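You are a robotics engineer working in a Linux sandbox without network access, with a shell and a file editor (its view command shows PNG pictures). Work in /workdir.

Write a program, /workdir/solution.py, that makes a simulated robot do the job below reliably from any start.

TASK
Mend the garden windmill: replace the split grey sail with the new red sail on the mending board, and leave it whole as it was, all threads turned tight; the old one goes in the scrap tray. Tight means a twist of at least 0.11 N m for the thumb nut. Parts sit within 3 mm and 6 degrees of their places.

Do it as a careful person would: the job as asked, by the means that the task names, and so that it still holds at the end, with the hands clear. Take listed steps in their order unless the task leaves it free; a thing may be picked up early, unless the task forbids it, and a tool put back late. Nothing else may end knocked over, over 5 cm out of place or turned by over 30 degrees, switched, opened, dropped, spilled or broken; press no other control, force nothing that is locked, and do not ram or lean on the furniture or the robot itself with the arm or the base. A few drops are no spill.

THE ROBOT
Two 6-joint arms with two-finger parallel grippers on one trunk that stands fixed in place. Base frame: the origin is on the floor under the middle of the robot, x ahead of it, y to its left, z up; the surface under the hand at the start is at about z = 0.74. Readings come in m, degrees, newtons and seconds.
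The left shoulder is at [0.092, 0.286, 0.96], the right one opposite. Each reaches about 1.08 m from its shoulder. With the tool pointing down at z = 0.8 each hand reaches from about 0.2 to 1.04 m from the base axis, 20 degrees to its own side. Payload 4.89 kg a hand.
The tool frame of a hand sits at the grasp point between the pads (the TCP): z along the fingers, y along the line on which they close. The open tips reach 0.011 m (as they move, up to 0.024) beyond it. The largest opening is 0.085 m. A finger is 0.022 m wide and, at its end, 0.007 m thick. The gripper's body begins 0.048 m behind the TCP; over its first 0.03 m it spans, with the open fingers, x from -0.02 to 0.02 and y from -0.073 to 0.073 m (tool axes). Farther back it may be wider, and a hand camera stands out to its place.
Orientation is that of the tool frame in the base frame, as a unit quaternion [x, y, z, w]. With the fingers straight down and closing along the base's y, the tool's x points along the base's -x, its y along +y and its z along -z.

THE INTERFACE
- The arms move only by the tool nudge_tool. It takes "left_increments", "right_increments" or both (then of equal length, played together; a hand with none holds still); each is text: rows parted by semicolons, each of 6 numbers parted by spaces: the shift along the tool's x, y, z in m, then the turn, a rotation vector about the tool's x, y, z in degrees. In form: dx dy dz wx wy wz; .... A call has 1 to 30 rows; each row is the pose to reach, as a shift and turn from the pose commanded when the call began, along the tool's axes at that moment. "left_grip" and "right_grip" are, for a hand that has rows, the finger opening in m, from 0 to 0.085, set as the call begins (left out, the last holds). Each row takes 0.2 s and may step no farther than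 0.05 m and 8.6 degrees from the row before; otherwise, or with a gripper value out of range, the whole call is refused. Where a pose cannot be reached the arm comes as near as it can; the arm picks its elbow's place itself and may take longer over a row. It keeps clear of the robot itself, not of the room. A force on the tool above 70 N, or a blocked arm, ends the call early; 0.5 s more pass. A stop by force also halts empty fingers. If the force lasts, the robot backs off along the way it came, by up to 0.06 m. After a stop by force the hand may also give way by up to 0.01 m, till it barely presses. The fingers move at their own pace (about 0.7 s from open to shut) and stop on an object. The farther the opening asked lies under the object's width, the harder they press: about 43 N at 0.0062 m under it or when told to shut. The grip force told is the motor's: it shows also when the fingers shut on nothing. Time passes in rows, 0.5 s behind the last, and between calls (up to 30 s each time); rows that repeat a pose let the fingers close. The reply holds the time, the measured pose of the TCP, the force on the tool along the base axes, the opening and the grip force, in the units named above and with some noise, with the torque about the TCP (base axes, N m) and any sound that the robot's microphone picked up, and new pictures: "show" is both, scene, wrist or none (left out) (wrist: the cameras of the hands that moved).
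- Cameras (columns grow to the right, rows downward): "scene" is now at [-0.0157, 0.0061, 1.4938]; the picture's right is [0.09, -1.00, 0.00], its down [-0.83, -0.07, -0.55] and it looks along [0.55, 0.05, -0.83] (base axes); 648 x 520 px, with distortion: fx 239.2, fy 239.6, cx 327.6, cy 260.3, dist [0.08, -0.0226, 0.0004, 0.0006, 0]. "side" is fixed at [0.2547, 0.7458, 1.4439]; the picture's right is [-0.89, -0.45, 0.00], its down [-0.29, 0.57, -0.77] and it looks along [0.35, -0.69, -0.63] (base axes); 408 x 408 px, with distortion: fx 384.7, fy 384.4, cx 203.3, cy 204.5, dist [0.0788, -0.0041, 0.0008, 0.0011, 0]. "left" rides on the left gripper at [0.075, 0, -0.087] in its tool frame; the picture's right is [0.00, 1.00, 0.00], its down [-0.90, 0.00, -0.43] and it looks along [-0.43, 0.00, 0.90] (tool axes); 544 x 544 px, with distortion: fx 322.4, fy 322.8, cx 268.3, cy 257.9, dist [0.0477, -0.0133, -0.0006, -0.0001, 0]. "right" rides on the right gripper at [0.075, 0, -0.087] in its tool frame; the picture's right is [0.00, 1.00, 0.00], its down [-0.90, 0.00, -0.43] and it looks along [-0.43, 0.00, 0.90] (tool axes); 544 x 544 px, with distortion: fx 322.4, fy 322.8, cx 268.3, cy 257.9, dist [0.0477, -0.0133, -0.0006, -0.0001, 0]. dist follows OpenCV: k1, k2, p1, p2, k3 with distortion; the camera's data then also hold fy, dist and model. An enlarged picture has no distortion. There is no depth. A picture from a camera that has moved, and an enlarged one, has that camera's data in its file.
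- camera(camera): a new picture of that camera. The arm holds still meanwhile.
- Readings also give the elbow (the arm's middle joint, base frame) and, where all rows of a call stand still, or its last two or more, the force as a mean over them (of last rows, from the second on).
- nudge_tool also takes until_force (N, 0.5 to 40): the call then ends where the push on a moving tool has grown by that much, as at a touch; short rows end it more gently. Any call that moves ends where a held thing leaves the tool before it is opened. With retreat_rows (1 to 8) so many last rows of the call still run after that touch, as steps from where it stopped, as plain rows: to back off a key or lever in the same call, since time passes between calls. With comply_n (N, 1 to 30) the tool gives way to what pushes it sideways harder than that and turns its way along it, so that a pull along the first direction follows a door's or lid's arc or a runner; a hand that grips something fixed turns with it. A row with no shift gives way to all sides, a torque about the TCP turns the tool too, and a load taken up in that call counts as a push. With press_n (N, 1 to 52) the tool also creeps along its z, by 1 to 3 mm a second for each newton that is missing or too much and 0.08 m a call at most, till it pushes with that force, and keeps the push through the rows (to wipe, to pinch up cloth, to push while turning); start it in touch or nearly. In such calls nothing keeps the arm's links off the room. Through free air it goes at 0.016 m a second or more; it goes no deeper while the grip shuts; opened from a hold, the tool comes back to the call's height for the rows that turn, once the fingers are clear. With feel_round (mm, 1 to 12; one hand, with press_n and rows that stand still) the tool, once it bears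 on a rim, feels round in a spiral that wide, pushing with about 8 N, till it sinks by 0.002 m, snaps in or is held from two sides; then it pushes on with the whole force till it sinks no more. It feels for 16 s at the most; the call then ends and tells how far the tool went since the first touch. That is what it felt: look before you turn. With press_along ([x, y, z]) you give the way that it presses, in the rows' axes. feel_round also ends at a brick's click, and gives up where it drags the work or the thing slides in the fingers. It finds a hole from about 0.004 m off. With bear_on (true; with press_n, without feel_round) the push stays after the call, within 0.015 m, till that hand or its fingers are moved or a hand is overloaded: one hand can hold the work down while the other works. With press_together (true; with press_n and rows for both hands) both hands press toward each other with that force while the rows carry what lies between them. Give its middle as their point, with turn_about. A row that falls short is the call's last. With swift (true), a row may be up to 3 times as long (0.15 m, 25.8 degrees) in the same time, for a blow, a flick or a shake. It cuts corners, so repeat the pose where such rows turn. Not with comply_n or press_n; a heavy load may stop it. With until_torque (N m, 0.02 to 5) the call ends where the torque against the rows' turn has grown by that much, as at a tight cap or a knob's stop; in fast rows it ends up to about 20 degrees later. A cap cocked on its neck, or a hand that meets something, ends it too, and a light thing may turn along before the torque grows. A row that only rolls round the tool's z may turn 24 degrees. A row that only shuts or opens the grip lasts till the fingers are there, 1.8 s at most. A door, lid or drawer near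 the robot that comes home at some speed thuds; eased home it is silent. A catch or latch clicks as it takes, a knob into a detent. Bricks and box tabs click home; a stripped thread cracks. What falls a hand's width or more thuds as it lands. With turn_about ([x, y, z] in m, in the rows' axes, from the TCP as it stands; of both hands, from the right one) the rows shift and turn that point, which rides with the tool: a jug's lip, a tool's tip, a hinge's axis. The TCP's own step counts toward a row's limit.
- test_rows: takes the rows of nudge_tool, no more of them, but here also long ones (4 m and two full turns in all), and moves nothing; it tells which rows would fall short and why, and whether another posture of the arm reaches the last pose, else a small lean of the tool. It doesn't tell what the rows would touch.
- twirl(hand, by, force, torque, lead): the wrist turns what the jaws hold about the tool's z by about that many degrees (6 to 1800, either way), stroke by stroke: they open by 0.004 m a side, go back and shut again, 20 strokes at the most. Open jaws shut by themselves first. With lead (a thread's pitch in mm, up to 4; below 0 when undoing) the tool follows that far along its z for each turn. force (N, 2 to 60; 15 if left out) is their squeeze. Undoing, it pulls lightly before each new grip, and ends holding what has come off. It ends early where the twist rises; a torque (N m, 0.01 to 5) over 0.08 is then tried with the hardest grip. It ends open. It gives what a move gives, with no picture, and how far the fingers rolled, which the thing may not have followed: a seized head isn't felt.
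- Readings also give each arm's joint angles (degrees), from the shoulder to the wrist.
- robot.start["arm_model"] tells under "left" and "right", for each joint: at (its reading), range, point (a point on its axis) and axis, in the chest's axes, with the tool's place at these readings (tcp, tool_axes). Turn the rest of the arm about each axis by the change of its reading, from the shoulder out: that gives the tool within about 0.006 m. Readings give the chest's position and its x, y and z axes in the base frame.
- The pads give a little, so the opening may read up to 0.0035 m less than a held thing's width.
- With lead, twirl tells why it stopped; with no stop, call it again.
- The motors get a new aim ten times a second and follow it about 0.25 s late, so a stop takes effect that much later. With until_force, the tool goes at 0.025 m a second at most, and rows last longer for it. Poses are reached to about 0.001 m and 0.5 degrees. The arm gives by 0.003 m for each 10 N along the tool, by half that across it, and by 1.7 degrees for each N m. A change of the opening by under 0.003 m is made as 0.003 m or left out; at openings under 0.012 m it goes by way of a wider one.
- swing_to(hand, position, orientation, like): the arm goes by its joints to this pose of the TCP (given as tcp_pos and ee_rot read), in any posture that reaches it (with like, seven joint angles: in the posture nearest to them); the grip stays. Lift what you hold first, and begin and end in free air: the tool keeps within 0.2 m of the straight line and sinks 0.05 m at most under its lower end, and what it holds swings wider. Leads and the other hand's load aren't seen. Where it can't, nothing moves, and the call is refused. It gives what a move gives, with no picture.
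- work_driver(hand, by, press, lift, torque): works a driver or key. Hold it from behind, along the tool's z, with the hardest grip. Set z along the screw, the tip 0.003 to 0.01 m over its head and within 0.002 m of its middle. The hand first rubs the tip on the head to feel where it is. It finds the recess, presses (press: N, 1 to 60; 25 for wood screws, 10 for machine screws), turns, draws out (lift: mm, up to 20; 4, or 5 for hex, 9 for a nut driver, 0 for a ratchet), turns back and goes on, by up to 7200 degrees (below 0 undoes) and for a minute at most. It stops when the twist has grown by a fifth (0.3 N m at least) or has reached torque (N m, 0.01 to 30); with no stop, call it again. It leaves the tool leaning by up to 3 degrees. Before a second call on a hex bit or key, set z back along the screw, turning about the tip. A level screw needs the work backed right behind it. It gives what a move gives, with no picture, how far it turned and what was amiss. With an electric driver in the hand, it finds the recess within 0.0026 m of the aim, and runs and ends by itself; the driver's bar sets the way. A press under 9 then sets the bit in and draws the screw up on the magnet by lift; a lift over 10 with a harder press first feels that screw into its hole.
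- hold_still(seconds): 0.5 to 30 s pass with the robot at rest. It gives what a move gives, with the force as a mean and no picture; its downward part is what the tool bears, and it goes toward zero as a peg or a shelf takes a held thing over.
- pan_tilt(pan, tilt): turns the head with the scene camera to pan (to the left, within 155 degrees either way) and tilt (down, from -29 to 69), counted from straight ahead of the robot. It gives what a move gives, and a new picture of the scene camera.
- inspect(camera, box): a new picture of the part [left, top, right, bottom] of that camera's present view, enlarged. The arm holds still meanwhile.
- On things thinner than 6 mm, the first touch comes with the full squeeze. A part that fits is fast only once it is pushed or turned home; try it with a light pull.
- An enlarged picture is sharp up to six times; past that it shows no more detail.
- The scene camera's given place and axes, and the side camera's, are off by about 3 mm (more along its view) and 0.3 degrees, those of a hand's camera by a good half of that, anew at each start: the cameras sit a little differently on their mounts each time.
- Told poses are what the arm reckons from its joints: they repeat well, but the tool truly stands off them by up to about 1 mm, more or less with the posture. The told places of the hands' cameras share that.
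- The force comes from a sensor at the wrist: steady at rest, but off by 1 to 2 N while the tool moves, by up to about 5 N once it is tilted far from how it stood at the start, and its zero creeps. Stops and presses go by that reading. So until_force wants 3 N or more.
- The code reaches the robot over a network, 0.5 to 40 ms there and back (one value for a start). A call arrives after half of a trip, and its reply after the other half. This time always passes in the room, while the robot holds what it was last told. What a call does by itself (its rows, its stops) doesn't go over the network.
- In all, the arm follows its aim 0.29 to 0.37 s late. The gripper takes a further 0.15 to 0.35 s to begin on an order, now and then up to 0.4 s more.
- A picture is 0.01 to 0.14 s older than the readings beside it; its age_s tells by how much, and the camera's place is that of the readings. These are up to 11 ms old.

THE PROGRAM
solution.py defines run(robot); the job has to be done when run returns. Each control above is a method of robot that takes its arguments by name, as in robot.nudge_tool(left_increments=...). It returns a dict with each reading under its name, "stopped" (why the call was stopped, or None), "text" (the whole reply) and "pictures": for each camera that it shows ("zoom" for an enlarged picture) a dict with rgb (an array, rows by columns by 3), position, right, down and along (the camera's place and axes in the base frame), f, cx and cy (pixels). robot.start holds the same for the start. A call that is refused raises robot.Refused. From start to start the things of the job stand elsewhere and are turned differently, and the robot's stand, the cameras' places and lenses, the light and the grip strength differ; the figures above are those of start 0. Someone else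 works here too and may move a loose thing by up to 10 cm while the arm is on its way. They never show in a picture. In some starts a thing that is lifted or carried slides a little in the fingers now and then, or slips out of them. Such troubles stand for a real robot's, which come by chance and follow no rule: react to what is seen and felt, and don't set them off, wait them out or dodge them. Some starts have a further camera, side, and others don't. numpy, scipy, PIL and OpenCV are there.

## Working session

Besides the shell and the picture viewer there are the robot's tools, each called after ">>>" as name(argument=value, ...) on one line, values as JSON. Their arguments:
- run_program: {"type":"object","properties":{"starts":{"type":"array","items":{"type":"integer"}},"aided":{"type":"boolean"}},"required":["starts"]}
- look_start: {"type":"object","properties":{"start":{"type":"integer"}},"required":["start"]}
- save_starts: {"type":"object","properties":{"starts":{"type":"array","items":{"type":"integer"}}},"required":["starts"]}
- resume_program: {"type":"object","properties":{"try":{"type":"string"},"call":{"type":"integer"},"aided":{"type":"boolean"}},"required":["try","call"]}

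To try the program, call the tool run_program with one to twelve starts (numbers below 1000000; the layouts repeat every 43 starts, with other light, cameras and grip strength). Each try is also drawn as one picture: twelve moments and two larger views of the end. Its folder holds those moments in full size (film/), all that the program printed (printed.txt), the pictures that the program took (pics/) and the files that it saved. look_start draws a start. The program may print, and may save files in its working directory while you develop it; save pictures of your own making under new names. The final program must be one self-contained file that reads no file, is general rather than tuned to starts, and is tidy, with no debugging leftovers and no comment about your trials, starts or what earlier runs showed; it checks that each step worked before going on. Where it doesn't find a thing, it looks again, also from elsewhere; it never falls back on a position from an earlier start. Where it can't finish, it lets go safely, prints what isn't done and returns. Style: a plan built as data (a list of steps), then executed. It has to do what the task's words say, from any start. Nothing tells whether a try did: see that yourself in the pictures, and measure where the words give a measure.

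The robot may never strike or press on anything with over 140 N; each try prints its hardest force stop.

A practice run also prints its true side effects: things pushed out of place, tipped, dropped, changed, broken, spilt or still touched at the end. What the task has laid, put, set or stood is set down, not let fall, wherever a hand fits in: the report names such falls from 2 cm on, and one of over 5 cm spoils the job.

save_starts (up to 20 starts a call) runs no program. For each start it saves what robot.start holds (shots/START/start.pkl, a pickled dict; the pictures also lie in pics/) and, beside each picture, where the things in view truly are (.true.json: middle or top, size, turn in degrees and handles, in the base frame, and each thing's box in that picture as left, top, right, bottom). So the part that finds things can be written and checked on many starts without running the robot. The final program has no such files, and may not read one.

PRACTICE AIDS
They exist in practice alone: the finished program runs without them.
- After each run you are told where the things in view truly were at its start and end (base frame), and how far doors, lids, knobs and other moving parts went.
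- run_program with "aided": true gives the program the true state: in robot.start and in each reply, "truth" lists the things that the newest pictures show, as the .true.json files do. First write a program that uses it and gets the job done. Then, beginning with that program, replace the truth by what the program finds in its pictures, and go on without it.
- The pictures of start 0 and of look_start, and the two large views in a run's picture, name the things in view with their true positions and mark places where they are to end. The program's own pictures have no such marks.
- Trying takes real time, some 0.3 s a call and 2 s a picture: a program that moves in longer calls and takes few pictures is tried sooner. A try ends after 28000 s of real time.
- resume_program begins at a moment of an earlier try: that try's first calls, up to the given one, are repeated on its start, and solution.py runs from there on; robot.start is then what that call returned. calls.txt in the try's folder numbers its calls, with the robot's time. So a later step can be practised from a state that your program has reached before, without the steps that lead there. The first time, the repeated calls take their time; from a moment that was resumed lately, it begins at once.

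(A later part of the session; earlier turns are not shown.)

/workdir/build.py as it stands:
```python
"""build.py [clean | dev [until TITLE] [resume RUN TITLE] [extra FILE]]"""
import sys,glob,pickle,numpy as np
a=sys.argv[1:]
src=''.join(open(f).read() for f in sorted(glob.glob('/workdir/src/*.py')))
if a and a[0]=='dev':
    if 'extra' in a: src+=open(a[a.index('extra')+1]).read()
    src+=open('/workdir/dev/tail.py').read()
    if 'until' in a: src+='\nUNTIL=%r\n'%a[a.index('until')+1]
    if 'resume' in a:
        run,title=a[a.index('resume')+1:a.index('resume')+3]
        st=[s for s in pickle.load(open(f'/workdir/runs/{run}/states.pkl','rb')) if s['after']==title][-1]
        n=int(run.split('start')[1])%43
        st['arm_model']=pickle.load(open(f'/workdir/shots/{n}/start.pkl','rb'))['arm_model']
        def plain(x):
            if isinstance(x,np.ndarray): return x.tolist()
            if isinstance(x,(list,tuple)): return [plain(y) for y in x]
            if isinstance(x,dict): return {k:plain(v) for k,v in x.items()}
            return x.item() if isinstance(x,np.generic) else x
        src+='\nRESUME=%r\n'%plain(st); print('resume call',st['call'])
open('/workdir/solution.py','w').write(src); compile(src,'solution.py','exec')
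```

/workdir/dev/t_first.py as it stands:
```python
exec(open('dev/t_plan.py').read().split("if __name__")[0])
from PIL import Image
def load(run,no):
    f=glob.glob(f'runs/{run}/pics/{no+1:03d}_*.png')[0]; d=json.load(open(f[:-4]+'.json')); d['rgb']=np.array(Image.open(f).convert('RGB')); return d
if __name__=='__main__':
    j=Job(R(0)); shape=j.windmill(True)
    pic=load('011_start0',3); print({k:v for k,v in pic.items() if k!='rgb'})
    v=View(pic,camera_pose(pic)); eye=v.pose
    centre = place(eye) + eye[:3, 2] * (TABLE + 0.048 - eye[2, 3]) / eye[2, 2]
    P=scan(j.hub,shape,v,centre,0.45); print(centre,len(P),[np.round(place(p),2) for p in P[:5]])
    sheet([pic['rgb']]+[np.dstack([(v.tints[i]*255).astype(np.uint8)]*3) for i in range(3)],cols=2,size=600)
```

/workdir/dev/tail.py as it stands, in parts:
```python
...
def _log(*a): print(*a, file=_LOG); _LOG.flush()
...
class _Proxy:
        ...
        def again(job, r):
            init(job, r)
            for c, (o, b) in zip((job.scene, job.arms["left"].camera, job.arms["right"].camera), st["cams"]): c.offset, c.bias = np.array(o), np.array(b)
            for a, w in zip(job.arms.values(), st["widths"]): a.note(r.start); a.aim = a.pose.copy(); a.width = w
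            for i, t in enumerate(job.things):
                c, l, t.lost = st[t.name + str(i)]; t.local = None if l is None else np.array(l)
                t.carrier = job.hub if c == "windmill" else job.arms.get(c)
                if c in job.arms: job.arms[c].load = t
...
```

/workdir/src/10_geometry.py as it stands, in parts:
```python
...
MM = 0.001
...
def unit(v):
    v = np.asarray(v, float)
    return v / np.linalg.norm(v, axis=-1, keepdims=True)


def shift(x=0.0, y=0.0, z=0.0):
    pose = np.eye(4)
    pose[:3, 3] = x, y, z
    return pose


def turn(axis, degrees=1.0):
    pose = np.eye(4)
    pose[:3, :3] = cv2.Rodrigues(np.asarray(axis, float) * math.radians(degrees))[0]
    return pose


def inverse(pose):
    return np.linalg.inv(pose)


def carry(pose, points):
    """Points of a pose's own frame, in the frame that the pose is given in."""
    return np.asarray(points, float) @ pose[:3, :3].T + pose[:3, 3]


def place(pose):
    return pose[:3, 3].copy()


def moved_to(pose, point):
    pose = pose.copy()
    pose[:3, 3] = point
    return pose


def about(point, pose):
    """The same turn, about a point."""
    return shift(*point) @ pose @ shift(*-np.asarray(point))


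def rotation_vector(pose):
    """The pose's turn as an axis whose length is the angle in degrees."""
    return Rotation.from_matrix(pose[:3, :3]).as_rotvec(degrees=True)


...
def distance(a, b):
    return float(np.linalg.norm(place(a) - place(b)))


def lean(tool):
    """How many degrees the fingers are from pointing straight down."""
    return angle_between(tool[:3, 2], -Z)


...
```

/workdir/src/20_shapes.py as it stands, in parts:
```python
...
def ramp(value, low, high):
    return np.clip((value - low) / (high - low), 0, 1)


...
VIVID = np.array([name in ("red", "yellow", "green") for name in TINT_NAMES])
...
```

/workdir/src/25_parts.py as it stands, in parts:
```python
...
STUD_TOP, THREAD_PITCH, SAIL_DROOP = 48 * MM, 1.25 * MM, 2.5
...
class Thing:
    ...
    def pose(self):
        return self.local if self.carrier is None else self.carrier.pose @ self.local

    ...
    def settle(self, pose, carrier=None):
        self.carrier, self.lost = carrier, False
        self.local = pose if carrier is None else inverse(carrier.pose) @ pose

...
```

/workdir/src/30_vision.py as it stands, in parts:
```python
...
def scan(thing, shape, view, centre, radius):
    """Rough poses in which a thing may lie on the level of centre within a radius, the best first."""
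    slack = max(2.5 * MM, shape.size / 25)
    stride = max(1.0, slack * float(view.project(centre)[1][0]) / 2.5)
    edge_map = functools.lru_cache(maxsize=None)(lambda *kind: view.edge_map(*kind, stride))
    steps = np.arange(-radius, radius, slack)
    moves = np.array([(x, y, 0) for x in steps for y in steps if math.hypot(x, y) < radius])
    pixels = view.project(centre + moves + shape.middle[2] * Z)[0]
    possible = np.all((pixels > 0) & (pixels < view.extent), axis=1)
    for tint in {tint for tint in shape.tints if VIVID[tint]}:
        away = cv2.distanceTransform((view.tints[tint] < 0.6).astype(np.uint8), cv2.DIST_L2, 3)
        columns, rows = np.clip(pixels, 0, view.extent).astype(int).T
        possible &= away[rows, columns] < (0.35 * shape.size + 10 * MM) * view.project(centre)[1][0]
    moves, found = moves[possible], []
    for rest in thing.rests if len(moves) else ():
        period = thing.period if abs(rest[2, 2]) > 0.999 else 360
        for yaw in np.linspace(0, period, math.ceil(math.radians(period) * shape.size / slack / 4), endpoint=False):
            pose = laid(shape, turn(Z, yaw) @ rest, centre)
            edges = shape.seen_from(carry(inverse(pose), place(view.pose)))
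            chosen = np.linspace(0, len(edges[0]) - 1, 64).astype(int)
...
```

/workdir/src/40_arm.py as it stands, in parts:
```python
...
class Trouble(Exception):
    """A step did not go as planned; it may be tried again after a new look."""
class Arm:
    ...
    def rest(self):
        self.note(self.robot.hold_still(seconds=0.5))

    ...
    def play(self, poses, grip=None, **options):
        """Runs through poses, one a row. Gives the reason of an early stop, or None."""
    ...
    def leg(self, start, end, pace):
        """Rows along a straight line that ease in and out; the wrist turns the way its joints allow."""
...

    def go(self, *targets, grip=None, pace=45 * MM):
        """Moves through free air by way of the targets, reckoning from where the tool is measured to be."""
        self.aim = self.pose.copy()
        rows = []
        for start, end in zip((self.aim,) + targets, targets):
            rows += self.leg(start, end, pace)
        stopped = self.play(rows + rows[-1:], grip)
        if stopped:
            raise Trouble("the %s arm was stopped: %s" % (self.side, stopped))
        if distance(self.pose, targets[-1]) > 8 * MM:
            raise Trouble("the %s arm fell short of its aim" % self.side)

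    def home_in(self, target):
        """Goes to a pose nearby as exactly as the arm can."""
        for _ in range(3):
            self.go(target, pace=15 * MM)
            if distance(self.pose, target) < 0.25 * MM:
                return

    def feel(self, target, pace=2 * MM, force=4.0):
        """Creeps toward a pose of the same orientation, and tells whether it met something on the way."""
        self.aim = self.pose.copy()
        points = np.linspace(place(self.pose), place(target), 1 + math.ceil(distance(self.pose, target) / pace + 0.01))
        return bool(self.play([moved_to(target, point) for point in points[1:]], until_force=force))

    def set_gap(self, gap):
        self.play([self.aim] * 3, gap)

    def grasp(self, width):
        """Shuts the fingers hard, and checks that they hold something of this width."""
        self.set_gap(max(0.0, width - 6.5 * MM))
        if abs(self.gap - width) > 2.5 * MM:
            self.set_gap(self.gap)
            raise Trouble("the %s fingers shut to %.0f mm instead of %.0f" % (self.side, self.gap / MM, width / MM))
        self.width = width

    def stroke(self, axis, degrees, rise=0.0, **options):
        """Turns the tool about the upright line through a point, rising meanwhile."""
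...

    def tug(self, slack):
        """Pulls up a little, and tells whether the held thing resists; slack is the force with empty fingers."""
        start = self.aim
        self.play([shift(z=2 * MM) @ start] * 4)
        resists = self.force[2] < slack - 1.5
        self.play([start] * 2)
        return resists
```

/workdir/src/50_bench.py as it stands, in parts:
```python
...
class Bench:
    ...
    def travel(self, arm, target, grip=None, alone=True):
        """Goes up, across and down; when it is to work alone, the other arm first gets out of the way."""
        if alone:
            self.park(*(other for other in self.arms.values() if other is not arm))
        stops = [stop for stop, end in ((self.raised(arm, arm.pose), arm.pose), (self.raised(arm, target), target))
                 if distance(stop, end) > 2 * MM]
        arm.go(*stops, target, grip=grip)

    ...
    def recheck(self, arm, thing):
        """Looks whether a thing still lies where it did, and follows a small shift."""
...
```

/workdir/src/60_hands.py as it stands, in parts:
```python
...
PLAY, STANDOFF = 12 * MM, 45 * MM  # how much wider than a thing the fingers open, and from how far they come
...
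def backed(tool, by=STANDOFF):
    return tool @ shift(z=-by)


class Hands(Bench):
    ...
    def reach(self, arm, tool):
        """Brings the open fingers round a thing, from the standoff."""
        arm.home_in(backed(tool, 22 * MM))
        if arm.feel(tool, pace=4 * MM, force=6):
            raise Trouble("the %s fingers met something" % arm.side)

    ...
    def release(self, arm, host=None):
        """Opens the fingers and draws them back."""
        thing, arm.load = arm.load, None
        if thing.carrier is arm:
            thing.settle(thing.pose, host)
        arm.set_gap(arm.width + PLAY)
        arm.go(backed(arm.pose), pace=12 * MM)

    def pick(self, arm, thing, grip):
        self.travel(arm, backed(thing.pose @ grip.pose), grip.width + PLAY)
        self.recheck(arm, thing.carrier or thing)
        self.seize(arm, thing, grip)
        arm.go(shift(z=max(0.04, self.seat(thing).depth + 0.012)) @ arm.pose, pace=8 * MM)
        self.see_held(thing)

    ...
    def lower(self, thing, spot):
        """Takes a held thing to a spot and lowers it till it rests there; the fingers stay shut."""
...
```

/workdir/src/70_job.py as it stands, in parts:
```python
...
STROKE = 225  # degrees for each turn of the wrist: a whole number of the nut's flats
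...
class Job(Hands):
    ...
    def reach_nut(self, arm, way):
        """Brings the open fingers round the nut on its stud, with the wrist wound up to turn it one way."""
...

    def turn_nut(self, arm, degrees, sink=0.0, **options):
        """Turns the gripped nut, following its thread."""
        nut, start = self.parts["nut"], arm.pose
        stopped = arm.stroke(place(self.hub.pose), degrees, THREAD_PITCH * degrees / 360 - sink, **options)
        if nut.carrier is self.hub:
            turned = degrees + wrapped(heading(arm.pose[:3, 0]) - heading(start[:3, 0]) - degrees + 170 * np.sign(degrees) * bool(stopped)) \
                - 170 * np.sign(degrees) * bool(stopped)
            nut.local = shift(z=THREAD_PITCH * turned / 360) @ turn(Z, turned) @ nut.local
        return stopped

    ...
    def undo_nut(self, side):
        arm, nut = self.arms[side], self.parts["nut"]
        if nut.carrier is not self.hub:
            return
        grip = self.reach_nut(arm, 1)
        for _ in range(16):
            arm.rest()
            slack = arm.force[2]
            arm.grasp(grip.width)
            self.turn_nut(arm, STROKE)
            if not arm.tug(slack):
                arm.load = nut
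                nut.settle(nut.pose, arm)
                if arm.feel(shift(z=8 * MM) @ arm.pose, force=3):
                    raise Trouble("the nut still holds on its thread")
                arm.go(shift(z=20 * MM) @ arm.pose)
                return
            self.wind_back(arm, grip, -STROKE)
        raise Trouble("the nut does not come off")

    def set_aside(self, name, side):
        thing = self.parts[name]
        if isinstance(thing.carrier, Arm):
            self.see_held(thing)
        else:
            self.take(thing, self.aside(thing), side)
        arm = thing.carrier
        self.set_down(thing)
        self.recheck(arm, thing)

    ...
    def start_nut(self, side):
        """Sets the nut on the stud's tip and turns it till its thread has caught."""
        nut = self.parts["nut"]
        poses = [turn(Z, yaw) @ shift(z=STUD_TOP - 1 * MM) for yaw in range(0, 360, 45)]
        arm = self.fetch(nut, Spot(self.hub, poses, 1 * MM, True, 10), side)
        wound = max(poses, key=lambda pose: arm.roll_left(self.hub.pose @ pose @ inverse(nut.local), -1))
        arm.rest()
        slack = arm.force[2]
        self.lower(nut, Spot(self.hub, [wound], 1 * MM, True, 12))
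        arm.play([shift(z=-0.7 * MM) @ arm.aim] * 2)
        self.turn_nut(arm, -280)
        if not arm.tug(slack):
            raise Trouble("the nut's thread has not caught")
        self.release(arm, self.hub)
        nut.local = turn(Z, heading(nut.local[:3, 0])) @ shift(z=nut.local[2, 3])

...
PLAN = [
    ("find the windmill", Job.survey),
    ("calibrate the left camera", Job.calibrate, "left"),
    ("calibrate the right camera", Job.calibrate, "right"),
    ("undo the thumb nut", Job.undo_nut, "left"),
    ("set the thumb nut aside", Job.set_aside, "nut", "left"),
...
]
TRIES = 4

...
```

View /workdir/pics/m.png

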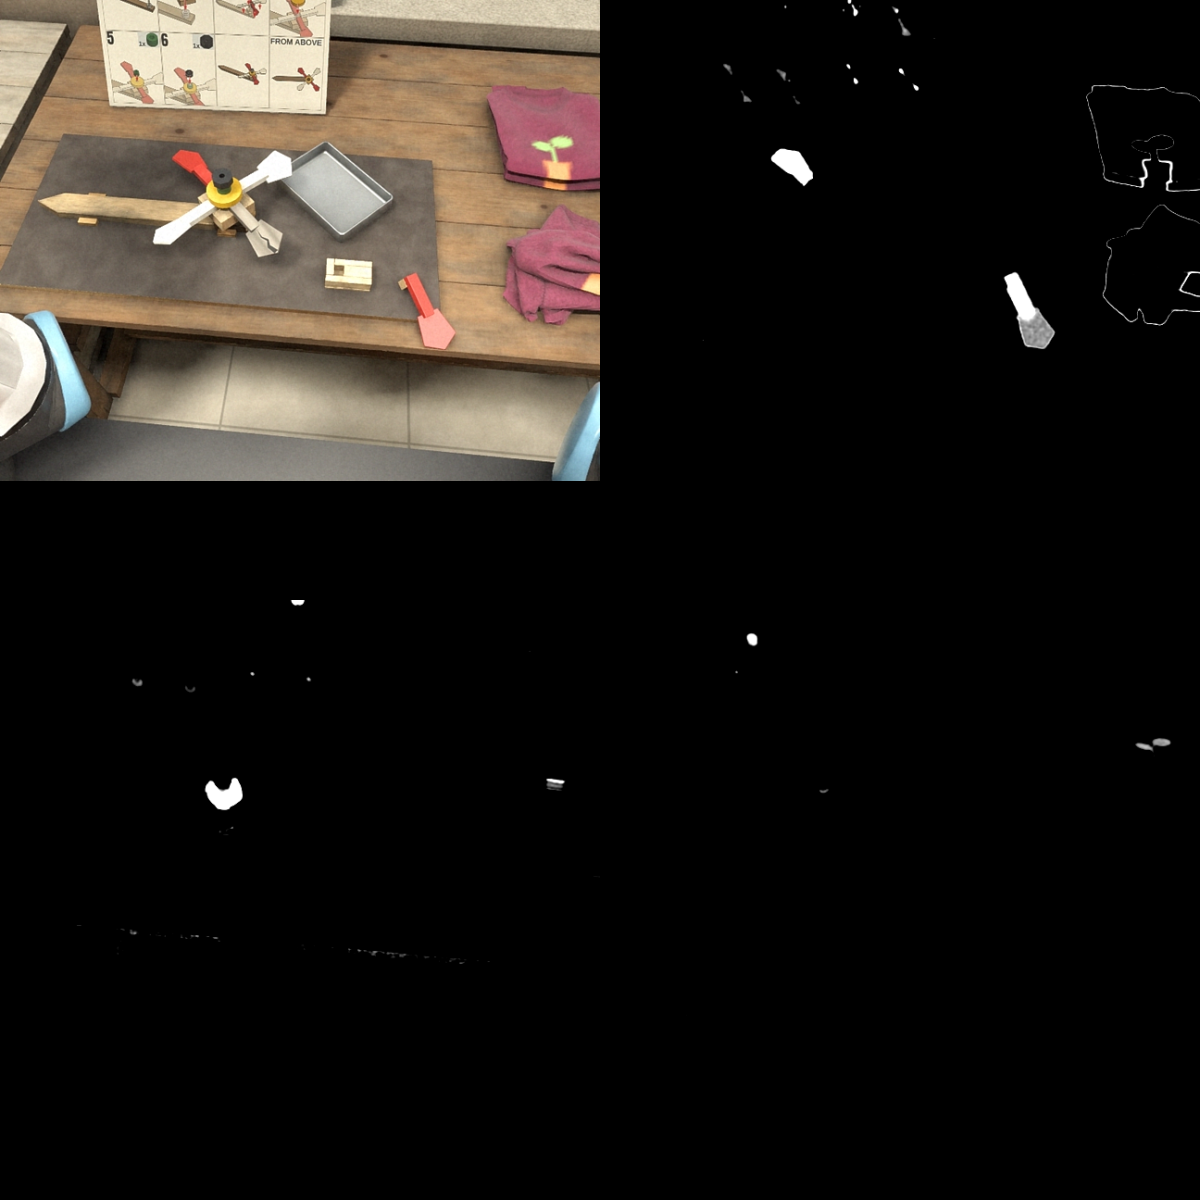

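```bash
cd /workdir && python3 - <<'EOF'
import re
def sub(f,a,b):
    s=open(f).read(); assert s.count(a)==1,(f,a,s.count(a)); open(f,'w').write(s.replace(a,b))
sub('src/30_vision.py','''    for tint in {tint for tint in shape.tints if VIVID[tint]}:
        away = cv2.distanceTransform((view.tints[tint] < 0.6).astype(np.uint8), cv2.DIST_L2, 3)
''','''    vivid = shape.tints[VIVID[shape.tints]]
    if len(vivid):
        away = cv2.distanceTransform((view.tints[np.bincount(vivid).argmax()] < 0.5).astype(np.uint8), cv2.DIST_L2, 3)
''')
s=open('src/40_arm.py').read()
a=s.index('    def go(self'); b=s.index('    def set_gap')
s=s[:a]+'''    def go(self, *targets, grip=None, pace=45 * MM):
        """Moves through free air by way of the targets; the readings then correct the reckoning of the aim."""
        legs = list(zip((self.aim,) + targets, targets))
        rows = [row for start, end in legs for row in self.leg(start, end, pace)]
        stopped = self.play(rows + rows[-1:], grip)
        if stopped:
            raise Trouble("the %s arm was stopped: %s" % (self.side, stopped))
        miss = inverse(self.aim) @ self.pose
        trust = 0.5 + 0.45 * ramp(sum(distance(*leg) for leg in legs), 0.03, 0.2)
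        self.aim = self.aim @ shift(*trust * place(miss)) @ turn(rotation_vector(miss), 0.35)
        if np.linalg.norm(place(miss)) > 8 * MM:
            raise Trouble("the %s arm fell short of its aim" % self.side)

    def home_in(self, target, within=0.5 * MM):
        """Goes to a pose nearby as exactly as the arm can."""
        for _ in range(4):
            self.go(target, pace=15 * MM)
            if distance(self.pose, target) < within:
                return

    def feel(self, target, pace=2 * MM, force=4.0):
        """Creeps toward a pose of the same orientation, and tells whether it met something on the way."""
        start = place(self.aim)
        points = np.linspace(start, place(target), 1 + math.ceil(distance(self.aim, target) / pace + 0.01))
        met = self.play([moved_to(target, point) for point in points[1:]], until_force=force)
        if met:
            way = unit(place(target) - start)
            self.aim = moved_to(target, start + way * (way @ (place(self.pose) - start)))
        return bool(met)

'''+s[b:]
a=s.index('    def tug(')
s=s[:a]+'''    def tug(self, *heights):
        """Pulls up by stages, and tells whether the held thing resists. If so, the tool comes down again."""
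        start = self.aim
        self.rest()
        slack = self.force[2]
        for height in heights:
            self.play([shift(z=height) @ start] * 5)
            if self.force[2] < slack - 1.1:
                self.play([shift(z=height / 2) @ start, start, start])
                return True
        return False
'''
open('src/40_arm.py','w').write(s)

s=open('src/70_job.py').read()
a=s.index('    def turn_nut('); b=s.index('    def set_aside')
s=s[:a]+'''    def turn_nut(self, arm, degrees, **options):
        """Turns the gripped nut, following its thread."""
        nut, start = self.parts["nut"], arm.joints[5]
        stopped = arm.stroke(place(self.hub.pose), degrees, THREAD_PITCH * degrees / 360, **options)
        if nut.carrier is self.hub:
            turned = math.copysign(arm.joints[5] - start, degrees)
            nut.local = shift(z=THREAD_PITCH * turned / 360) @ turn(Z, turned) @ nut.local
        return stopped

    def wind_back(self, arm, grip, degrees):
        arm.set_gap(grip.width + PLAY)
        arm.stroke(place(self.hub.pose), degrees)

    def undo_nut(self, side):
        arm, nut = self.arms[side], self.parts["nut"]
        if nut.carrier is not self.hub:
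            return
        grip = self.reach_nut(arm, 1)
        for _ in range(16):
            arm.grasp(grip.width)
            self.turn_nut(arm, STROKE)
            if nut.local[2, 3] > STUD_TOP - 2.2 * MM and not arm.tug(3.5 * MM, 7 * MM):
                arm.load = nut
                nut.settle(shift(z=7 * MM) @ nut.pose, arm)
                arm.go(shift(z=12 * MM) @ arm.aim)
                return
            self.wind_back(arm, grip, -STROKE)
        raise Trouble("the nut does not come off")

'''+s[b:]
s=s.replace('''        arm.rest()
        slack = arm.force[2]
        self.lower(nut''','''        self.lower(nut''').replace("if not arm.tug(slack):","if not arm.tug(3 * MM):")
open('src/70_job.py','w').write(s)
s=open('src/60_hands.py').read()
s=s.replace("arm.go(backed(arm.pose), pace=12 * MM)","arm.go(backed(arm.aim), pace=12 * MM)").replace("+ 0.012)) @ arm.pose, pace=8 * MM)","+ 0.012)) @ arm.aim, pace=8 * MM)")
open('src/60_hands.py','w').write(s)
EOF
python3 dev/t_first.py && sed -i 's/^TRIES = 4/TRIES = 4/' src/70_job.py && printf '\nTRIES = 2\n' > dev/x_tries.py && python3 build.py dev extra dev/x_tries.py
```

```text
{'position': [-0.0157, 0.0061, 1.4938], 'right': [0.0854, -0.9963, 0.0], 'down': [-0.8307, -0.0712, -0.5522], 'along': [0.5502, 0.0472, -0.8337], 'f': 595.7, 'cx': 325.6, 'cy': 260.5, 'age_s': 0.043}
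[0.45 0.05 0.79] 120 [array([0.5 , 0.17, 0.81]), array([0.5 , 0.17, 0.81]), array([0.5 , 0.17, 0.81]), array([0.5 , 0.17, 0.81]), array([0.5 , 0.16, 0.81])]
```

>>> run_program(starts=[0], aided=true)

```text
start 0: the program ran to its end; ended at 276 s after 151 calls; force stops 0; side effects: mill split is still touched; picture: runs/012_start0/film.png
truly, at the start (base frame, m): windmill hub middle [0.51, 0.17, 0.8], turned -45.0 degrees; white sail middle [0.56, 0.119, 0.81], turned -45.0 degrees; red sail middle [0.56, 0.22, 0.81], turned 45.0 degrees; white sail middle [0.46, 0.22, 0.81], turned 135.0 degrees; red sail middle [0.37, -0.146, 0.756], turned -151.0 degrees; yellow face disc middle [0.51, 0.17, 0.831], turned -90.0 degrees; green spacer bead middle [0.51, 0.17, 0.844], turned -90.0 degrees; thumb nut middle [0.51, 0.17, 0.86], turned -90.0 degrees; split grey sail middle [0.46, 0.119, 0.81], turned -135.0 degrees; scrap tray inside top [0.582, 0.004, 0.756], turned -134.0 degrees; scrap tray middle [0.582, 0.004, 0.766], turned -134.0 degrees; windmill stake middle [0.51, 0.315, 0.806], turned -90.0 degrees; windmill leaflet middle [0.873, 0.243, 0.873], turned -88.0 degrees; mending board middle [0.52, 0.17, 0.758], turned -90.0 degrees; purple t-shirt middle [0.465, -0.376, 0.766], its own corners (two of the hem, then the upper outer ends) [[0.377, -0.329, 0.742], [0.493, -0.447, 0.742], [0.512, -0.425, 0.756], [0.443, -0.302, 0.741]], the middle of its top edge [0.572, -0.441, 0.748], 20% lying open
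truly, at the end (base frame, m): windmill hub middle [0.628, 0.045, 0.78], turned -44.0 degrees; white sail middle [0.676, -0.008, 0.789], turned -43.0 degrees; red sail middle [0.67, 0.089, 0.819], turned 46.0 degrees; white sail middle [0.573, 0.091, 0.79], turned 136.0 degrees; red sail middle [0.37, -0.146, 0.756], turned -151.0 degrees; yellow face disc middle [0.6, 0.419, 0.758], turned -130.0 degrees; green spacer bead middle [0.426, 0.351, 0.759], turned -126.0 degrees; thumb nut middle [0.601, 0.338, 0.76], turned 45.0 degrees; split grey sail middle [0.586, 0.003, 0.8], turned -133.0 degrees; scrap tray inside top [0.588, 0.01, 0.756], turned -134.0 degrees; scrap tray middle [0.588, 0.01, 0.766], turned -134.0 degrees; mending board middle [0.52, 0.17, 0.758], turned -90.0 degrees; windmill stake middle [0.509, 0.315, 0.806], turned -90.0 degrees; windmill leaflet middle [0.873, 0.243, 0.873], turned -88.0 degrees; purple t-shirt middle [0.465, -0.376, 0.766], its own corners (two of the hem, then the upper outer ends) [[0.377, -0.329, 0.742], [0.493, -0.447, 0.742], [0.512, -0.425, 0.756], [0.443, -0.302, 0.741]], the middle of its top edge [0.572, -0.441, 0.748], 20% lying open; folded purple t-shirt middle [0.761, -0.383, 0.771], turned -89.0 degrees
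put the split sail in the scrap tray: the split grey sail does not go down into its place
put the split sail in the scrap tray: the split grey sail does not go down into its place
Not done: put the split sail in the scrap tray; fit the new sail; put the yellow disc back; put the green bead back; start the thumb nut on its thread; turn the thumb nut tight; clear the hands
```

```bash
cd /workdir && sed -n '/STEP set the thumb nut aside/,$p' runs/012_start0/log.txt | grep -v TEXT | cut -c1-190 | head -150
```

```text
STEP set the thumb nut aside call 69 clock 155.1 real 177
     agree 0.92 [70] <- see_held
    SET thumb nut <- see_held [509.76 170.72 885.31] [-44.4   0.4  -0.4] err [-0.24  0.72 -1.69] d [-0.65  0.78 -0.38] inhand [-0.71  0.13 27.19] [   0.1    0.5 -111.8]
  #71 t159 nudge l r15  p [599.9 338.2 799.6] f [ 0.3 -0.5  0.1] mz -0.01 g 29.6 j6 105.4  
     agree 0.97 [72] <- see_held
    SET thumb nut <- see_held [599.81 339.2  780.15] [-1.4 -0.5  0.9] err [-0.19  1.2  -1.85] d [ 0.19  0.45 -0.85] inhand [-1.06 -0.2  28.05] [   0.3   -0.8 -112.4]
  #73 t160 nudge l r2  p [601.2 338.7 792.6] f [ 0.9 -0.9 -0.4] mz -0.01 g 29.6 j6 105.6  
  #74 t161 nudge l r2  p [600.2 338.2 791.3] f [ 1.1 -0.6 -0.3] mz 0.0 g 29.6 j6 105.6  
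  #75 t162 nudge l r2  p [600.2 338.2 791.4] f [ 1.6 -0.4 -0.1] mz -0.01 g 29.6 j6 105.6  
  #76 t163 nudge l r2  p [601.1 338.4 792.5] f [ 1.7 -0.6 -0.4] mz 0.0 g 29.6 j6 106.3  
  #77 t165 nudge l r9 {'until_force': 4.0} p [600.6 337.7 778. ] f [ 0.6 -0.4  1. ] mz 0.0 g 29.6 j6 105.9 STOP stopped in row 8 (left hand): the force on the tool changed by as much as was 
    SET thumb nut <- release [600.32 338.5  758.55] [-0.7 -0.   0.3] err [ 0.32  0.5  -2.45] d [0. 0. 0.] 
  #78 t167 nudge l r3 {'grip': 0.0416} p [600.6 337.7 778. ] f [ 0.62 -0.46  0.75] mz 0.0 g 41.4 j6 105.9  
  #79 t169 nudge l r7  p [600.9 337.7 822.6] f [1.  0.5 0.5] mz -0.02 g 41.4 j6 105.9  
     agree 0.98 [80] <- recheck
    SET thumb nut <- recheck [600.28 338.09 758.55] [-0.3 -0.   0.3] err [ 0.28  0.09 -1.45] d [-0.03 -0.41  0.  ] 
STEP set the green bead aside call 80 clock 168.8 real 192
  #81 t174 nudge l r16 {'grip': 0.034} p [511.  169.6 908.6] f [ 0.7 -0.4  0.9] mz -0.01 g 33.7 j6 44.2  
     agree 0.92 [82] <- recheck
    SET windmill <- recheck [509.72 169.69 798.79] [-134.3    0.    -0. ] err [-0.28 -0.31 -1.21] d [-0.51 -0.35 -0.  ] 
  #83 t175 nudge l r3  p [509.4 169.7 885. ] f [1.2 0.1 0.1] mz -0.01 g 33.7 j6 44.8  
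  #84 t177 nudge l r6 {'until_force': 6} p [509.6 169.7 862.5] f [ 1.2 -0.6 -0.3] mz 0.0 g 33.7 j6 44.8  
  #85 t179 nudge l r3 {'grip': 0.0155} p [509.7 169.7 862.4] f [ 1.07 -0.41 -0.04] mz 0.01 g 20.4 j6 44.8  
    SET green bead <- seize [509.66 169.69 842.16] [-134.1   -0.1   -0.1] err [-0.34 -0.31 -1.84] d [-0.07 -0.01 -0.62] inhand [ 0.   -0.   27.24] [   0.   -0. -165.]
  #86 t181 nudge l r9  p [509.9 169.8 902.7] f [-0.1 -0.2  0.2] mz -0.02 g 20.4 j6 44.7  
     agree 0.93 [87] <- see_held
    SET green bead <- see_held [510.18 170.03 882.92] [-136.5    0.2   -0.4] err [ 0.18  0.03 -1.08] d [0.33 0.25 0.46] inhand [-0.41  0.04 26.78] [   0.3    0.3 -167.3]
  #88 t185 nudge l r15  p [425.2 351.7 799.1] f [2.3 0.  0.6] mz 0.0 g 20.4 j6 -24.2  
     agree 0.85 [89] <- see_held
    SET green bead <- see_held [424.88 351.66 779.63] [179.2  -0.2  -0.1] err [-0.12 -0.34 -0.37] d [-0.58  0.06  0.31] inhand [ 0.17 -0.04 26.47] [   0.2    0.3 -167.2]
  #90 t186 nudge l r2  p [425.3 350.7 790.6] f [ 1.5 -0.5  0.3] mz 0.0 g 20.4 j6 -24.0  
  #91 t187 nudge l r2  p [426.2 350.6 790.6] f [1.1 0.1 0. ] mz -0.02 g 20.4 j6 -24.0  
  #92 t188 nudge l r2  p [426.2 350.7 790.6] f [ 1.2  0.  -0.3] mz -0.01 g 20.4 j6 -24.0  
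  #93 t189 nudge l r2  p [425.4 351.4 789.4] f [ 1.2 -0.1  0.1] mz -0.02 g 20.4 j6 -24.1  
  #94 t191 nudge l r8 {'until_force': 4.0} p [425.3 351.  777.5] f [ 1.2 -0.6  0.9] mz 0.0 g 20.4 j6 -24.1 STOP stopped in row 7 (left hand): the force on the tool changed by as much as was 
    SET green bead <- release [425.18 350.97 758.03] [179.2   0.4  -0.1] err [-0.82 -0.03 -0.97] d [0. 0. 0.] 
  #95 t193 nudge l r3 {'grip': 0.034} p [425.3 351.  777.5] f [ 1.06 -0.47  0.25] mz 0.0 g 33.7 j6 -24.1  
  #96 t195 nudge l r7  p [425.6 350.9 822.3] f [ 0.8 -1.   0.6] mz -0.03 g 33.7 j6 -24.1  
     agree 1.00 [97] <- recheck
    SET green bead <- recheck [425.63 350.98 758.03] [178.7   0.4  -0.1] err [-0.37 -0.02 -0.97] d [0.45 0.   0.  ] 
STEP set the yellow disc aside call 97 clock 195.2 real 217
  #98 t199 nudge l r12 {'grip': 0.066} p [509.5 170.8 892.4] f [ 1.  -1.1  0.7] mz -0.01 g 67.0 j6 44.7  
     agree 0.95 [99] <- recheck
    SET windmill <- recheck [509.75 169.92 798.79] [-134.4    0.    -0. ] err [-0.25 -0.08 -1.21] d [ 0.03  0.23 -0.  ] 
  #100 t200 nudge l r3  p [510.  169.6 868.4] f [ 0.7 -0.8  0.4] mz 0.0 g 67.0 j6 44.8  
  #101 t202 nudge l r6 {'until_force': 6} p [509.6 169.8 847. ] f [ 1.1 -0.4  1.3] mz 0.0 g 67.0 j6 44.2  
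  #102 t205 nudge l r3 {'grip': 0.0475} p [509.6 169.8 847.1] f [ 1.09 -0.42  1.13] mz -0.01 g 52.2 j6 44.2  
    SET yellow disc <- seize [509.51 169.74 830.27] [-134.7   -0.4   -0.1] err [-0.49 -0.26 -0.73] d [-0.27 -0.2   0.48] inhand [-0.    0.   22.83] [   0.   -0. -165.]
  #103 t207 nudge l r9  p [510.2 169.8 893.5] f [ 1.3 -0.7  0.1] mz -0.03 g 52.2 j6 44.2  
     agree 0.88 [104] <- see_held
    SET yellow disc <- see_held [510.43 170.11 875.76] [-132.1    0.1    0.3] err [ 0.43  0.11 -1.24] d [ 0.34  0.36 -0.91] inhand [-0.48  0.15 23.74] [   0.6   -0.3 -162.4]
  #105 t211 nudge l r16  p [600.4 418.5 796. ] f [ 0.6 -0.2  0.8] mz -0.01 g 52.2 j6 -32.2  
     agree 0.89 [106] <- see_held
    SET yellow disc <- see_held [600.49 418.87 779.03] [179.1  -0.4  -0.1] err [ 0.49 -0.13 -0.97] d [-0.3   0.13  0.78] inhand [-0.14  0.18 22.97] [   0.    -0.7 -162.7]
  #107 t212 nudge l r2  p [601.6 418.7 787.3] f [ 0.7 -0.4  1.2] mz -0.01 g 52.2 j6 -32.1  
  #108 t213 nudge l r2  p [600.5 418.7 787.6] f [1.  0.2 1.4] mz -0.01 g 52.2 j6 -31.9  
  #109 t214 nudge l r2  p [600.4 418.8 786.5] f [ 1.2 -0.8  0.8] mz -0.01 g 52.2 j6 -31.7  
  #110 t215 nudge l r2  p [601.3 418.6 786.6] f [ 0.4 -0.4  0.9] mz 0.0 g 52.2 j6 -31.7  
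  #111 t217 nudge l r8 {'until_force': 4.0} p [601.6 418.3 773.9] f [ 0.7 -0.5  1.1] mz -0.01 g 50.0 j6 -32.1 STOP stopped in row 7 (left hand): the force on the tool changed by as much as w
    SET yellow disc <- release [601.86 418.68 756.93] [179.1   0.2  -0.2] err [ 0.86 -0.32 -1.07] d [0. 0. 0.] 
  #112 t219 nudge l r3 {'grip': 0.066} p [600.7 418.  774. ] f [ 0.  -0.6  0.5] mz -0.01 g 66.2 j6 -32.1  
  #113 t221 nudge l r7  p [601.2 418.1 818.6] f [ 0.6  0.1 -0.4] mz -0.02 g 66.2 j6 -32.1  
     agree 1.00 [114] <- recheck
    SET yellow disc <- recheck [599.73 418.52 756.93] [178.8   0.2  -0.2] err [-0.27 -0.48 -1.07] d [-2.13 -0.16  0.  ] 
STEP put the split sail in the scrap tray call 114 clock 220.9 real 244
  #115 t224 nudge l r11  p [ 470.7  550.5 1079.8] f [ 0.7 -0.4  0.5] mz -0.03 g 66.2 j6 -36.2  
     agree 0.83 [116] <- recognise
     agree 0.83 [116] <- recognise
     agree 0.63 [116] <- recognise
     agree 0.92 [116] <- recognise
     agree 0.61 [116] <- recognise
     agree 0.60 [116] <- recognise
     agree 0.92 [116] <- recognise
     agree 0.59 [116] <- recognise
  #117 t229 nudge r r15 {'grip': 0.085} p [526.7  24.6 951. ] f [-0.4  0.6  0.5] mz 0.0 g 85.1 j6 52.4  
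  #119 t233 nudge r r18 {'grip': 0.085} p [589.5 -54.2 951.9] f [-0.6  1.1  0.9] mz 0.01 g 85.1 j6 -76.6  
     agree 0.73 [118, 120] <- recognise
     agree 0.65 [118, 120] <- recognise
     agree 0.74 [118, 120] <- recognise
     agree 0.52 [118, 120] <- recognise
     agree 0.60 [118, 120] <- recognise
     agree 0.42 [118, 120] <- recognise
     agree 0.46 [118, 120] <- recognise
     agree 0.43 [118, 120] <- recognise
    SET scrap tray <- confirm [586.14   1.55 764.29] [45.9  0.   0. ] err [ 4.14 -2.45 -1.71] d  
  #121 t239 nudge r r11 {'grip': 0.03} p [474.3 131.1 882.1] f [0.  0.8 0.8] mz 0.01 g 29.6 j6 -3.7  
     agree 0.96 [122] <- recheck
    SET windmill <- recheck [509.7  169.9  798.79] [-134.6    0.    -0. ] err [-0.3  -0.1  -1.21] d [-0.05 -0.03  0.  ] 
  #123 t240 nudge r r3  p [474.5 131.3 859. ] f [-0.6  0.9  0.9] mz 0.02 g 29.6 j6 -3.7  
  #124 t242 nudge r r2  p [475.6 132.2 859. ] f [-0.3  0.6  0.6] mz 0.0 g 29.6 j6 -3.7  
  #125 t243 nudge r r2  p [474.7 132.2 858.9] f [0.  0.8 0.5] mz 0.01 g 29.6 j6 -3.7  
  #126 t244 nudge r r6 {'until_force': 6} p [475.6 132.6 837.6] f [-0.3  0.8  0. ] mz 0.01 g 29.6 j6 -3.7  
  #127 t247 nudge r r3 {'grip': 0.0115} p [475.6 132.7 837.5] f [-0.41  0.7   0.45] mz 0.01 g 18.1 j6 -3.7  
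    SET split grey sail <- seize [460.05 119.56 809.61] [-134.5    2.5   -0.1] err [-0.95  1.56 -0.39] d [-0.09  0.11  0.37] inhand [-30.     0.    25.39] [   0.    0. -180.]
  #128 t249 nudge r r9  p [475.5 132.4 877.7] f [-0.4  0.9 -1.5] mz 0.0 g 18.1 j6 -3.7  
     agree 0.87 [129] <- see_held
    SET split grey sail <- see_held [460.72 117.9  847.96] [-134.1    4.    -1.3] err [-0.28 -0.1  -3.04] d [ 0.48 -1.17 -0.51] inhand [-29.48  -1.17  25.88] [   2.3    2.  -179.6]
  #130 t252 nudge r r8  p [559.8 110.9 993.5] f [-0.4  0.9 -1.1] mz -0.02 g 18.1 j6 -9.2  
     agree 0.74 [131] <- recheck
    SET scrap tray <- recheck [585.81   1.82 764.29] [46.3  0.   0. ] err [ 3.81 -2.18 -1.71] d [-0.33  0.27 -0.  ] 
  #132 t254 nudge r r8  p [599.   16.3 838.8] f [-0.3  0.9 -0.9] mz -0.02 g 18.1 j6 -17.9  
     agree 0.75 [133] <- see_held
     agree 0.75 [133] <- see_held
     agree 0.75 [133] <- see_held
     agree 0.69 [133] <- see_held
     agree 0.47 [133] <- see_held
     agree 0.48 [133] <- see_held
     agree 0.76 [133] <- see_held
     agree 0.75 [133] <- see_held
     agree 0.75 [133] <- see_held
     agree 0.68 [133] <- see_held
     agree 0.53 [133] <- see_held
    SET split grey sail <- see_held [585.97   2.12 808.  ] [-134.     7.3   -0.6] err [-0.03  0.12 -3.  ] d [ 0.27 -0.35  0.28] inhand [-29.44  -1.61  25.6 ] [   2.9    2.8 -179.6]
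  #134 t255 nudge r r2  p [598.1  16.  828.6] f [-0.6  0.8 -1.1] mz -0.01 g 18.1 j6 -17.7  
  #135 t256 nudge r r2  p [598.8  16.3 828.4] f [-0.6  0.8 -0.6] mz -0.01 g 18.1 j6 -18.2  
  #136 t257 nudge r r2  p [598.8  16.1 829.3] f [-0.8  0.4 -0.8] mz -0.01 g 18.1 j6 -18.2  
  #137 t259 nudge r r16 {'until_force': 4.0} p [599.4  16.4 824.7] f [-0.5  0.9  0.7] mz 0.0 g 18.1 j6 -17.7 STOP stopped in row 4 (right hand): the force on the tool changed by as much as w
  #138 t260 nudge r r2  p [598.3  16.4 831.3] f [-0.7  0.6 -0.6] mz -0.02 g 18.1 j6 -17.7  
TROUBLE Trouble('the split grey sail does not go down into its place')
  #139 t261 hold_ r r1 {'seconds': 0.5} p [598.4  16.4 831.4] f [-0.7   0.65 -0.81] mz -0.03 g 18.1 j6 -17.7  
  #140 t262 hold_ r r1 {'seconds': 0.5} p [598.4  16.4 831.4] f [-0.72  0.65 -0.78] mz -0.03 g 18.1 j6 -17.7  
STEP put the split sail in the scrap tray call 140 clock 261.8 real 291
     agree 0.81 [141] <- see_held
    SET split grey sail <- see_held [585.25   2.15 800.88] [-134.     6.9   -0.1] err [ 0.25  0.15 -3.12] d [-0.09  0.2   0.09] inhand [-29.54  -1.41  25.52] [   2.8    2.8 -179.7]
  #142 t265 nudge r r11  p [559.6 111.2 993.1] f [-1.   0.5 -0.5] mz -0.01 g 18.1 j6 -9.6  
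     agree 0.51 [143] <- recheck
    SET scrap tray <- recheck [585.06   0.86 764.29] [46.4  0.   0. ] err [ 3.06 -3.14 -1.71] d [-0.76 -0.96 -0.  ] 
  #144 t267 nudge r r8  p [597.7  14.5 838.6] f [-0.5  0.8 -0.1] mz 0.0 g 18.1 j6 -18.2  
     agree 0.83 [145] <- see_held
    SET split grey sail <- see_held [584.87   0.14 804.87] [-133.7    9.5    0.7] err [-0.13 -0.86 -3.13] d [-0.02 -0.31 -0.87] inhand [-29.23  -1.59  26.37] [   6.9    1.7 -179.8]
  #146 t268 nudge r r2  p [599.3  15.8 831.9] f [-1.   0.3  3.5] mz 0.07 g 18.1 j6 -18.1  
  #147 t269 nudge r r2  p [599.6  15.7 831.9] f [-0.6 -0.9  5. ] mz -0.07 g 18.1 j6 -18.5  
  #148 t270 nudge r r2  p [599.1  16.7 831.8] f [-0.8  0.2  4.9] mz -0.02 g 18.1 j6 -18.5  
  #149 t271 nudge r r2  p [598.6  16.6 831.7] f [-1.7 -0.2  5.5] mz 0.03 g 18.1 j6 -18.4  
  #150 t274 nudge r r16 {'until_force': 4.0} p [598.4  16.2 811.7] f [-0.8  0.4  1.5] mz -0.01 g 18.1 j6 -18.5 STOP stopped in row 11 (right hand): the force on the tool changed by as much a
  #151 t276 nudge r r6  p [598.4  15.8 833.7] f [-0.7  1.3  0.1] mz -0.02 g 18.1 j6 -18.4  
TROUBLE Trouble('the split grey sail does not go down into its place')
END clock 275.7 real 319
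```

View /workdir/runs/012_start0/film.png

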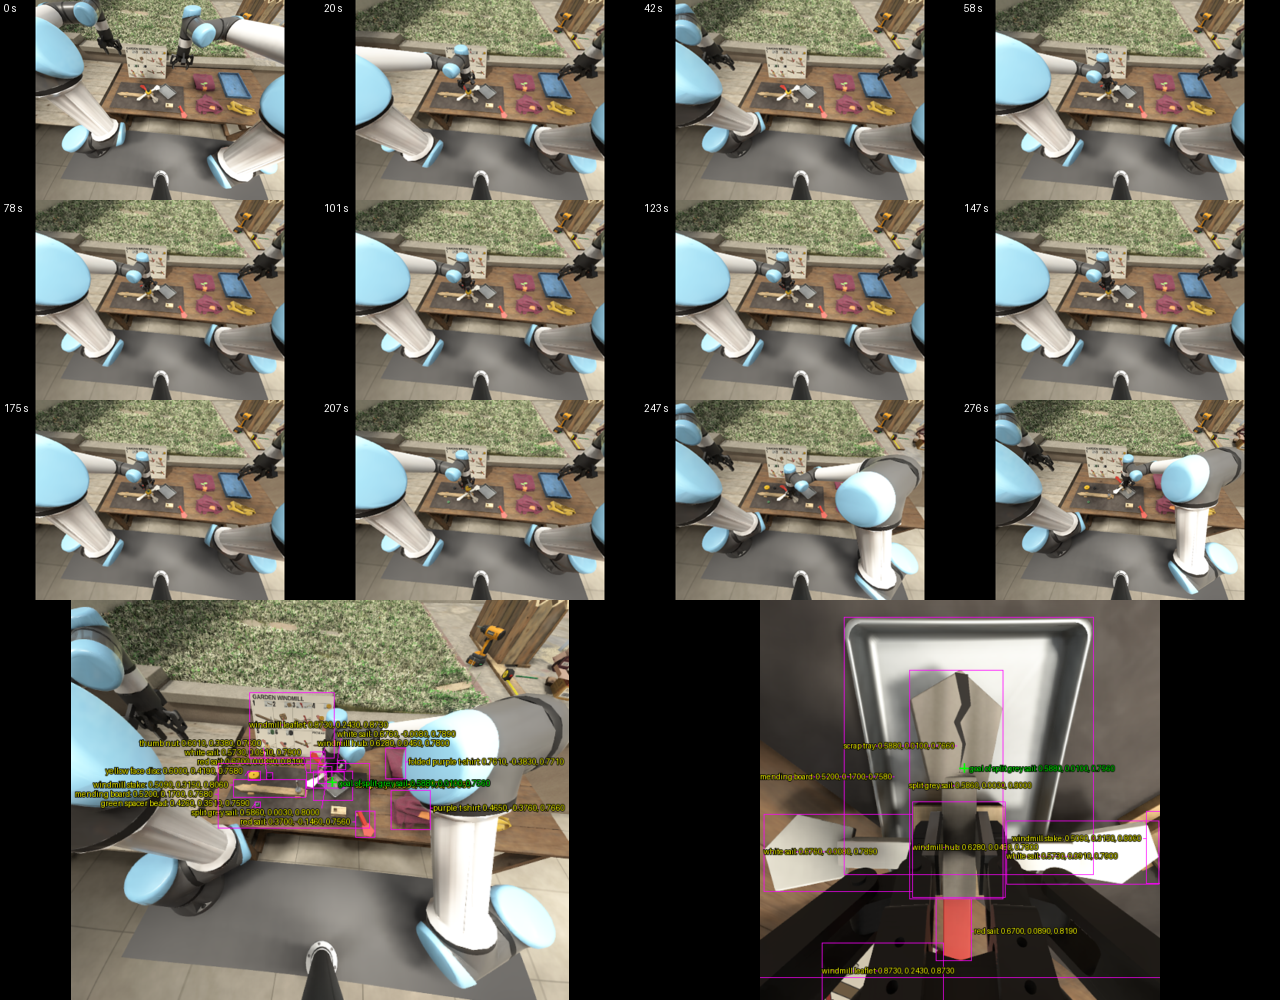

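```bash
cd /workdir && cat > dev/x_pull.py <<'EOF'

def _exp(job):
    arm, th = job.arms["right"], job.parts["old sail"]
    grip = [g for g in th.grips if lean(g.pose) < 1 and g.cost == 0 and g.pose[0, 0] > 0.9][0]
    job.travel(arm, backed(th.pose @ grip.pose), grip.width + PLAY)
    job.recheck(arm, job.hub)
    def tz():
        job.robot.inspect(camera="scene", box=[200, 150, 450, 350])
        return {t["name"]: t["centre"] for t in _S["truth"] if t["name"] in ("windmill hub", "split grey sail")}
    for tilt in (-2.5, -4.5, 0, -2.5):
        job.reach(arm, th.pose @ grip.pose)
        arm.grasp(grip.width); arm.rest(); f0 = arm.force.copy()
        start = arm.aim
        lev = about(carry(th.pose, (0, 0, -0.009)), turn(th.pose[:3, 1], tilt)) @ start
        arm.play([lev] * 3)
        _log("EXP tilt", tilt, arm.force - f0, tz())
        for h in (3, 6, 10):
            arm.play([shift(z=h * MM) @ lev] * 4)
            _log("EXP  h", h, arm.force - f0, tz())
        arm.feel(lev, force=5)
        arm.play([start] * 3)
        arm.set_gap(grip.width + PLAY)
        _log("EXP back", tz())
PLAN.insert(7, ("exp", _exp))
EOF
python3 build.py dev extra dev/x_pull.py resume 012_start0 "set the yellow disc aside" until exp
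```

```text
resume call 114
```

>>> resume_program(try="runs/012_start0", call=114, aided=true)

```text
start 0: the program ran to its end; ended at 301 s after 76 calls; force stops 0; side effects: none; picture: runs/013_start0/film.png
truly, at the start (base frame, m): windmill hub middle [0.51, 0.17, 0.8], turned -45.0 degrees; white sail middle [0.56, 0.119, 0.81], turned -45.0 degrees; red sail middle [0.56, 0.22, 0.81], turned 45.0 degrees; white sail middle [0.46, 0.22, 0.81], turned 135.0 degrees; red sail middle [0.37, -0.146, 0.756], turned -151.0 degrees; yellow face disc middle [0.51, 0.17, 0.831], turned -90.0 degrees; green spacer bead middle [0.51, 0.17, 0.844], turned -90.0 degrees; thumb nut middle [0.51, 0.17, 0.86], turned -90.0 degrees; split grey sail middle [0.46, 0.119, 0.81], turned -135.0 degrees; scrap tray inside top [0.582, 0.004, 0.756], turned -134.0 degrees; scrap tray middle [0.582, 0.004, 0.766], turned -134.0 degrees; windmill stake middle [0.51, 0.315, 0.806], turned -90.0 degrees; windmill leaflet middle [0.873, 0.243, 0.873], turned -88.0 degrees; mending board middle [0.52, 0.17, 0.758], turned -90.0 degrees; purple t-shirt middle [0.465, -0.376, 0.766], its own corners (two of the hem, then the upper outer ends) [[0.377, -0.329, 0.742], [0.493, -0.447, 0.742], [0.512, -0.425, 0.756], [0.443, -0.302, 0.741]], the middle of its top edge [0.572, -0.441, 0.748], 20% lying open
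truly, at the end (base frame, m): windmill hub middle [0.51, 0.168, 0.8], turned -44.0 degrees; white sail middle [0.561, 0.119, 0.811], turned -44.0 degrees; red sail middle [0.56, 0.219, 0.81], turned 46.0 degrees; white sail middle [0.459, 0.218, 0.81], turned 136.0 degrees; red sail middle [0.37, -0.146, 0.756], turned -151.0 degrees; yellow face disc middle [0.6, 0.419, 0.758], turned -130.0 degrees; green spacer bead middle [0.426, 0.351, 0.759], turned -126.0 degrees; thumb nut middle [0.6, 0.338, 0.76], turned 45.0 degrees; split grey sail middle [0.46, 0.117, 0.81], turned -134.0 degrees; scrap tray inside top [0.582, 0.004, 0.756], turned -134.0 degrees; mending board middle [0.52, 0.17, 0.758], turned -90.0 degrees; windmill stake middle [0.51, 0.314, 0.806], turned -90.0 degrees; scrap tray middle [0.582, 0.004, 0.766], turned -134.0 degrees; windmill leaflet middle [0.873, 0.243, 0.873], turned -88.0 degrees
The windmill is mended.
```

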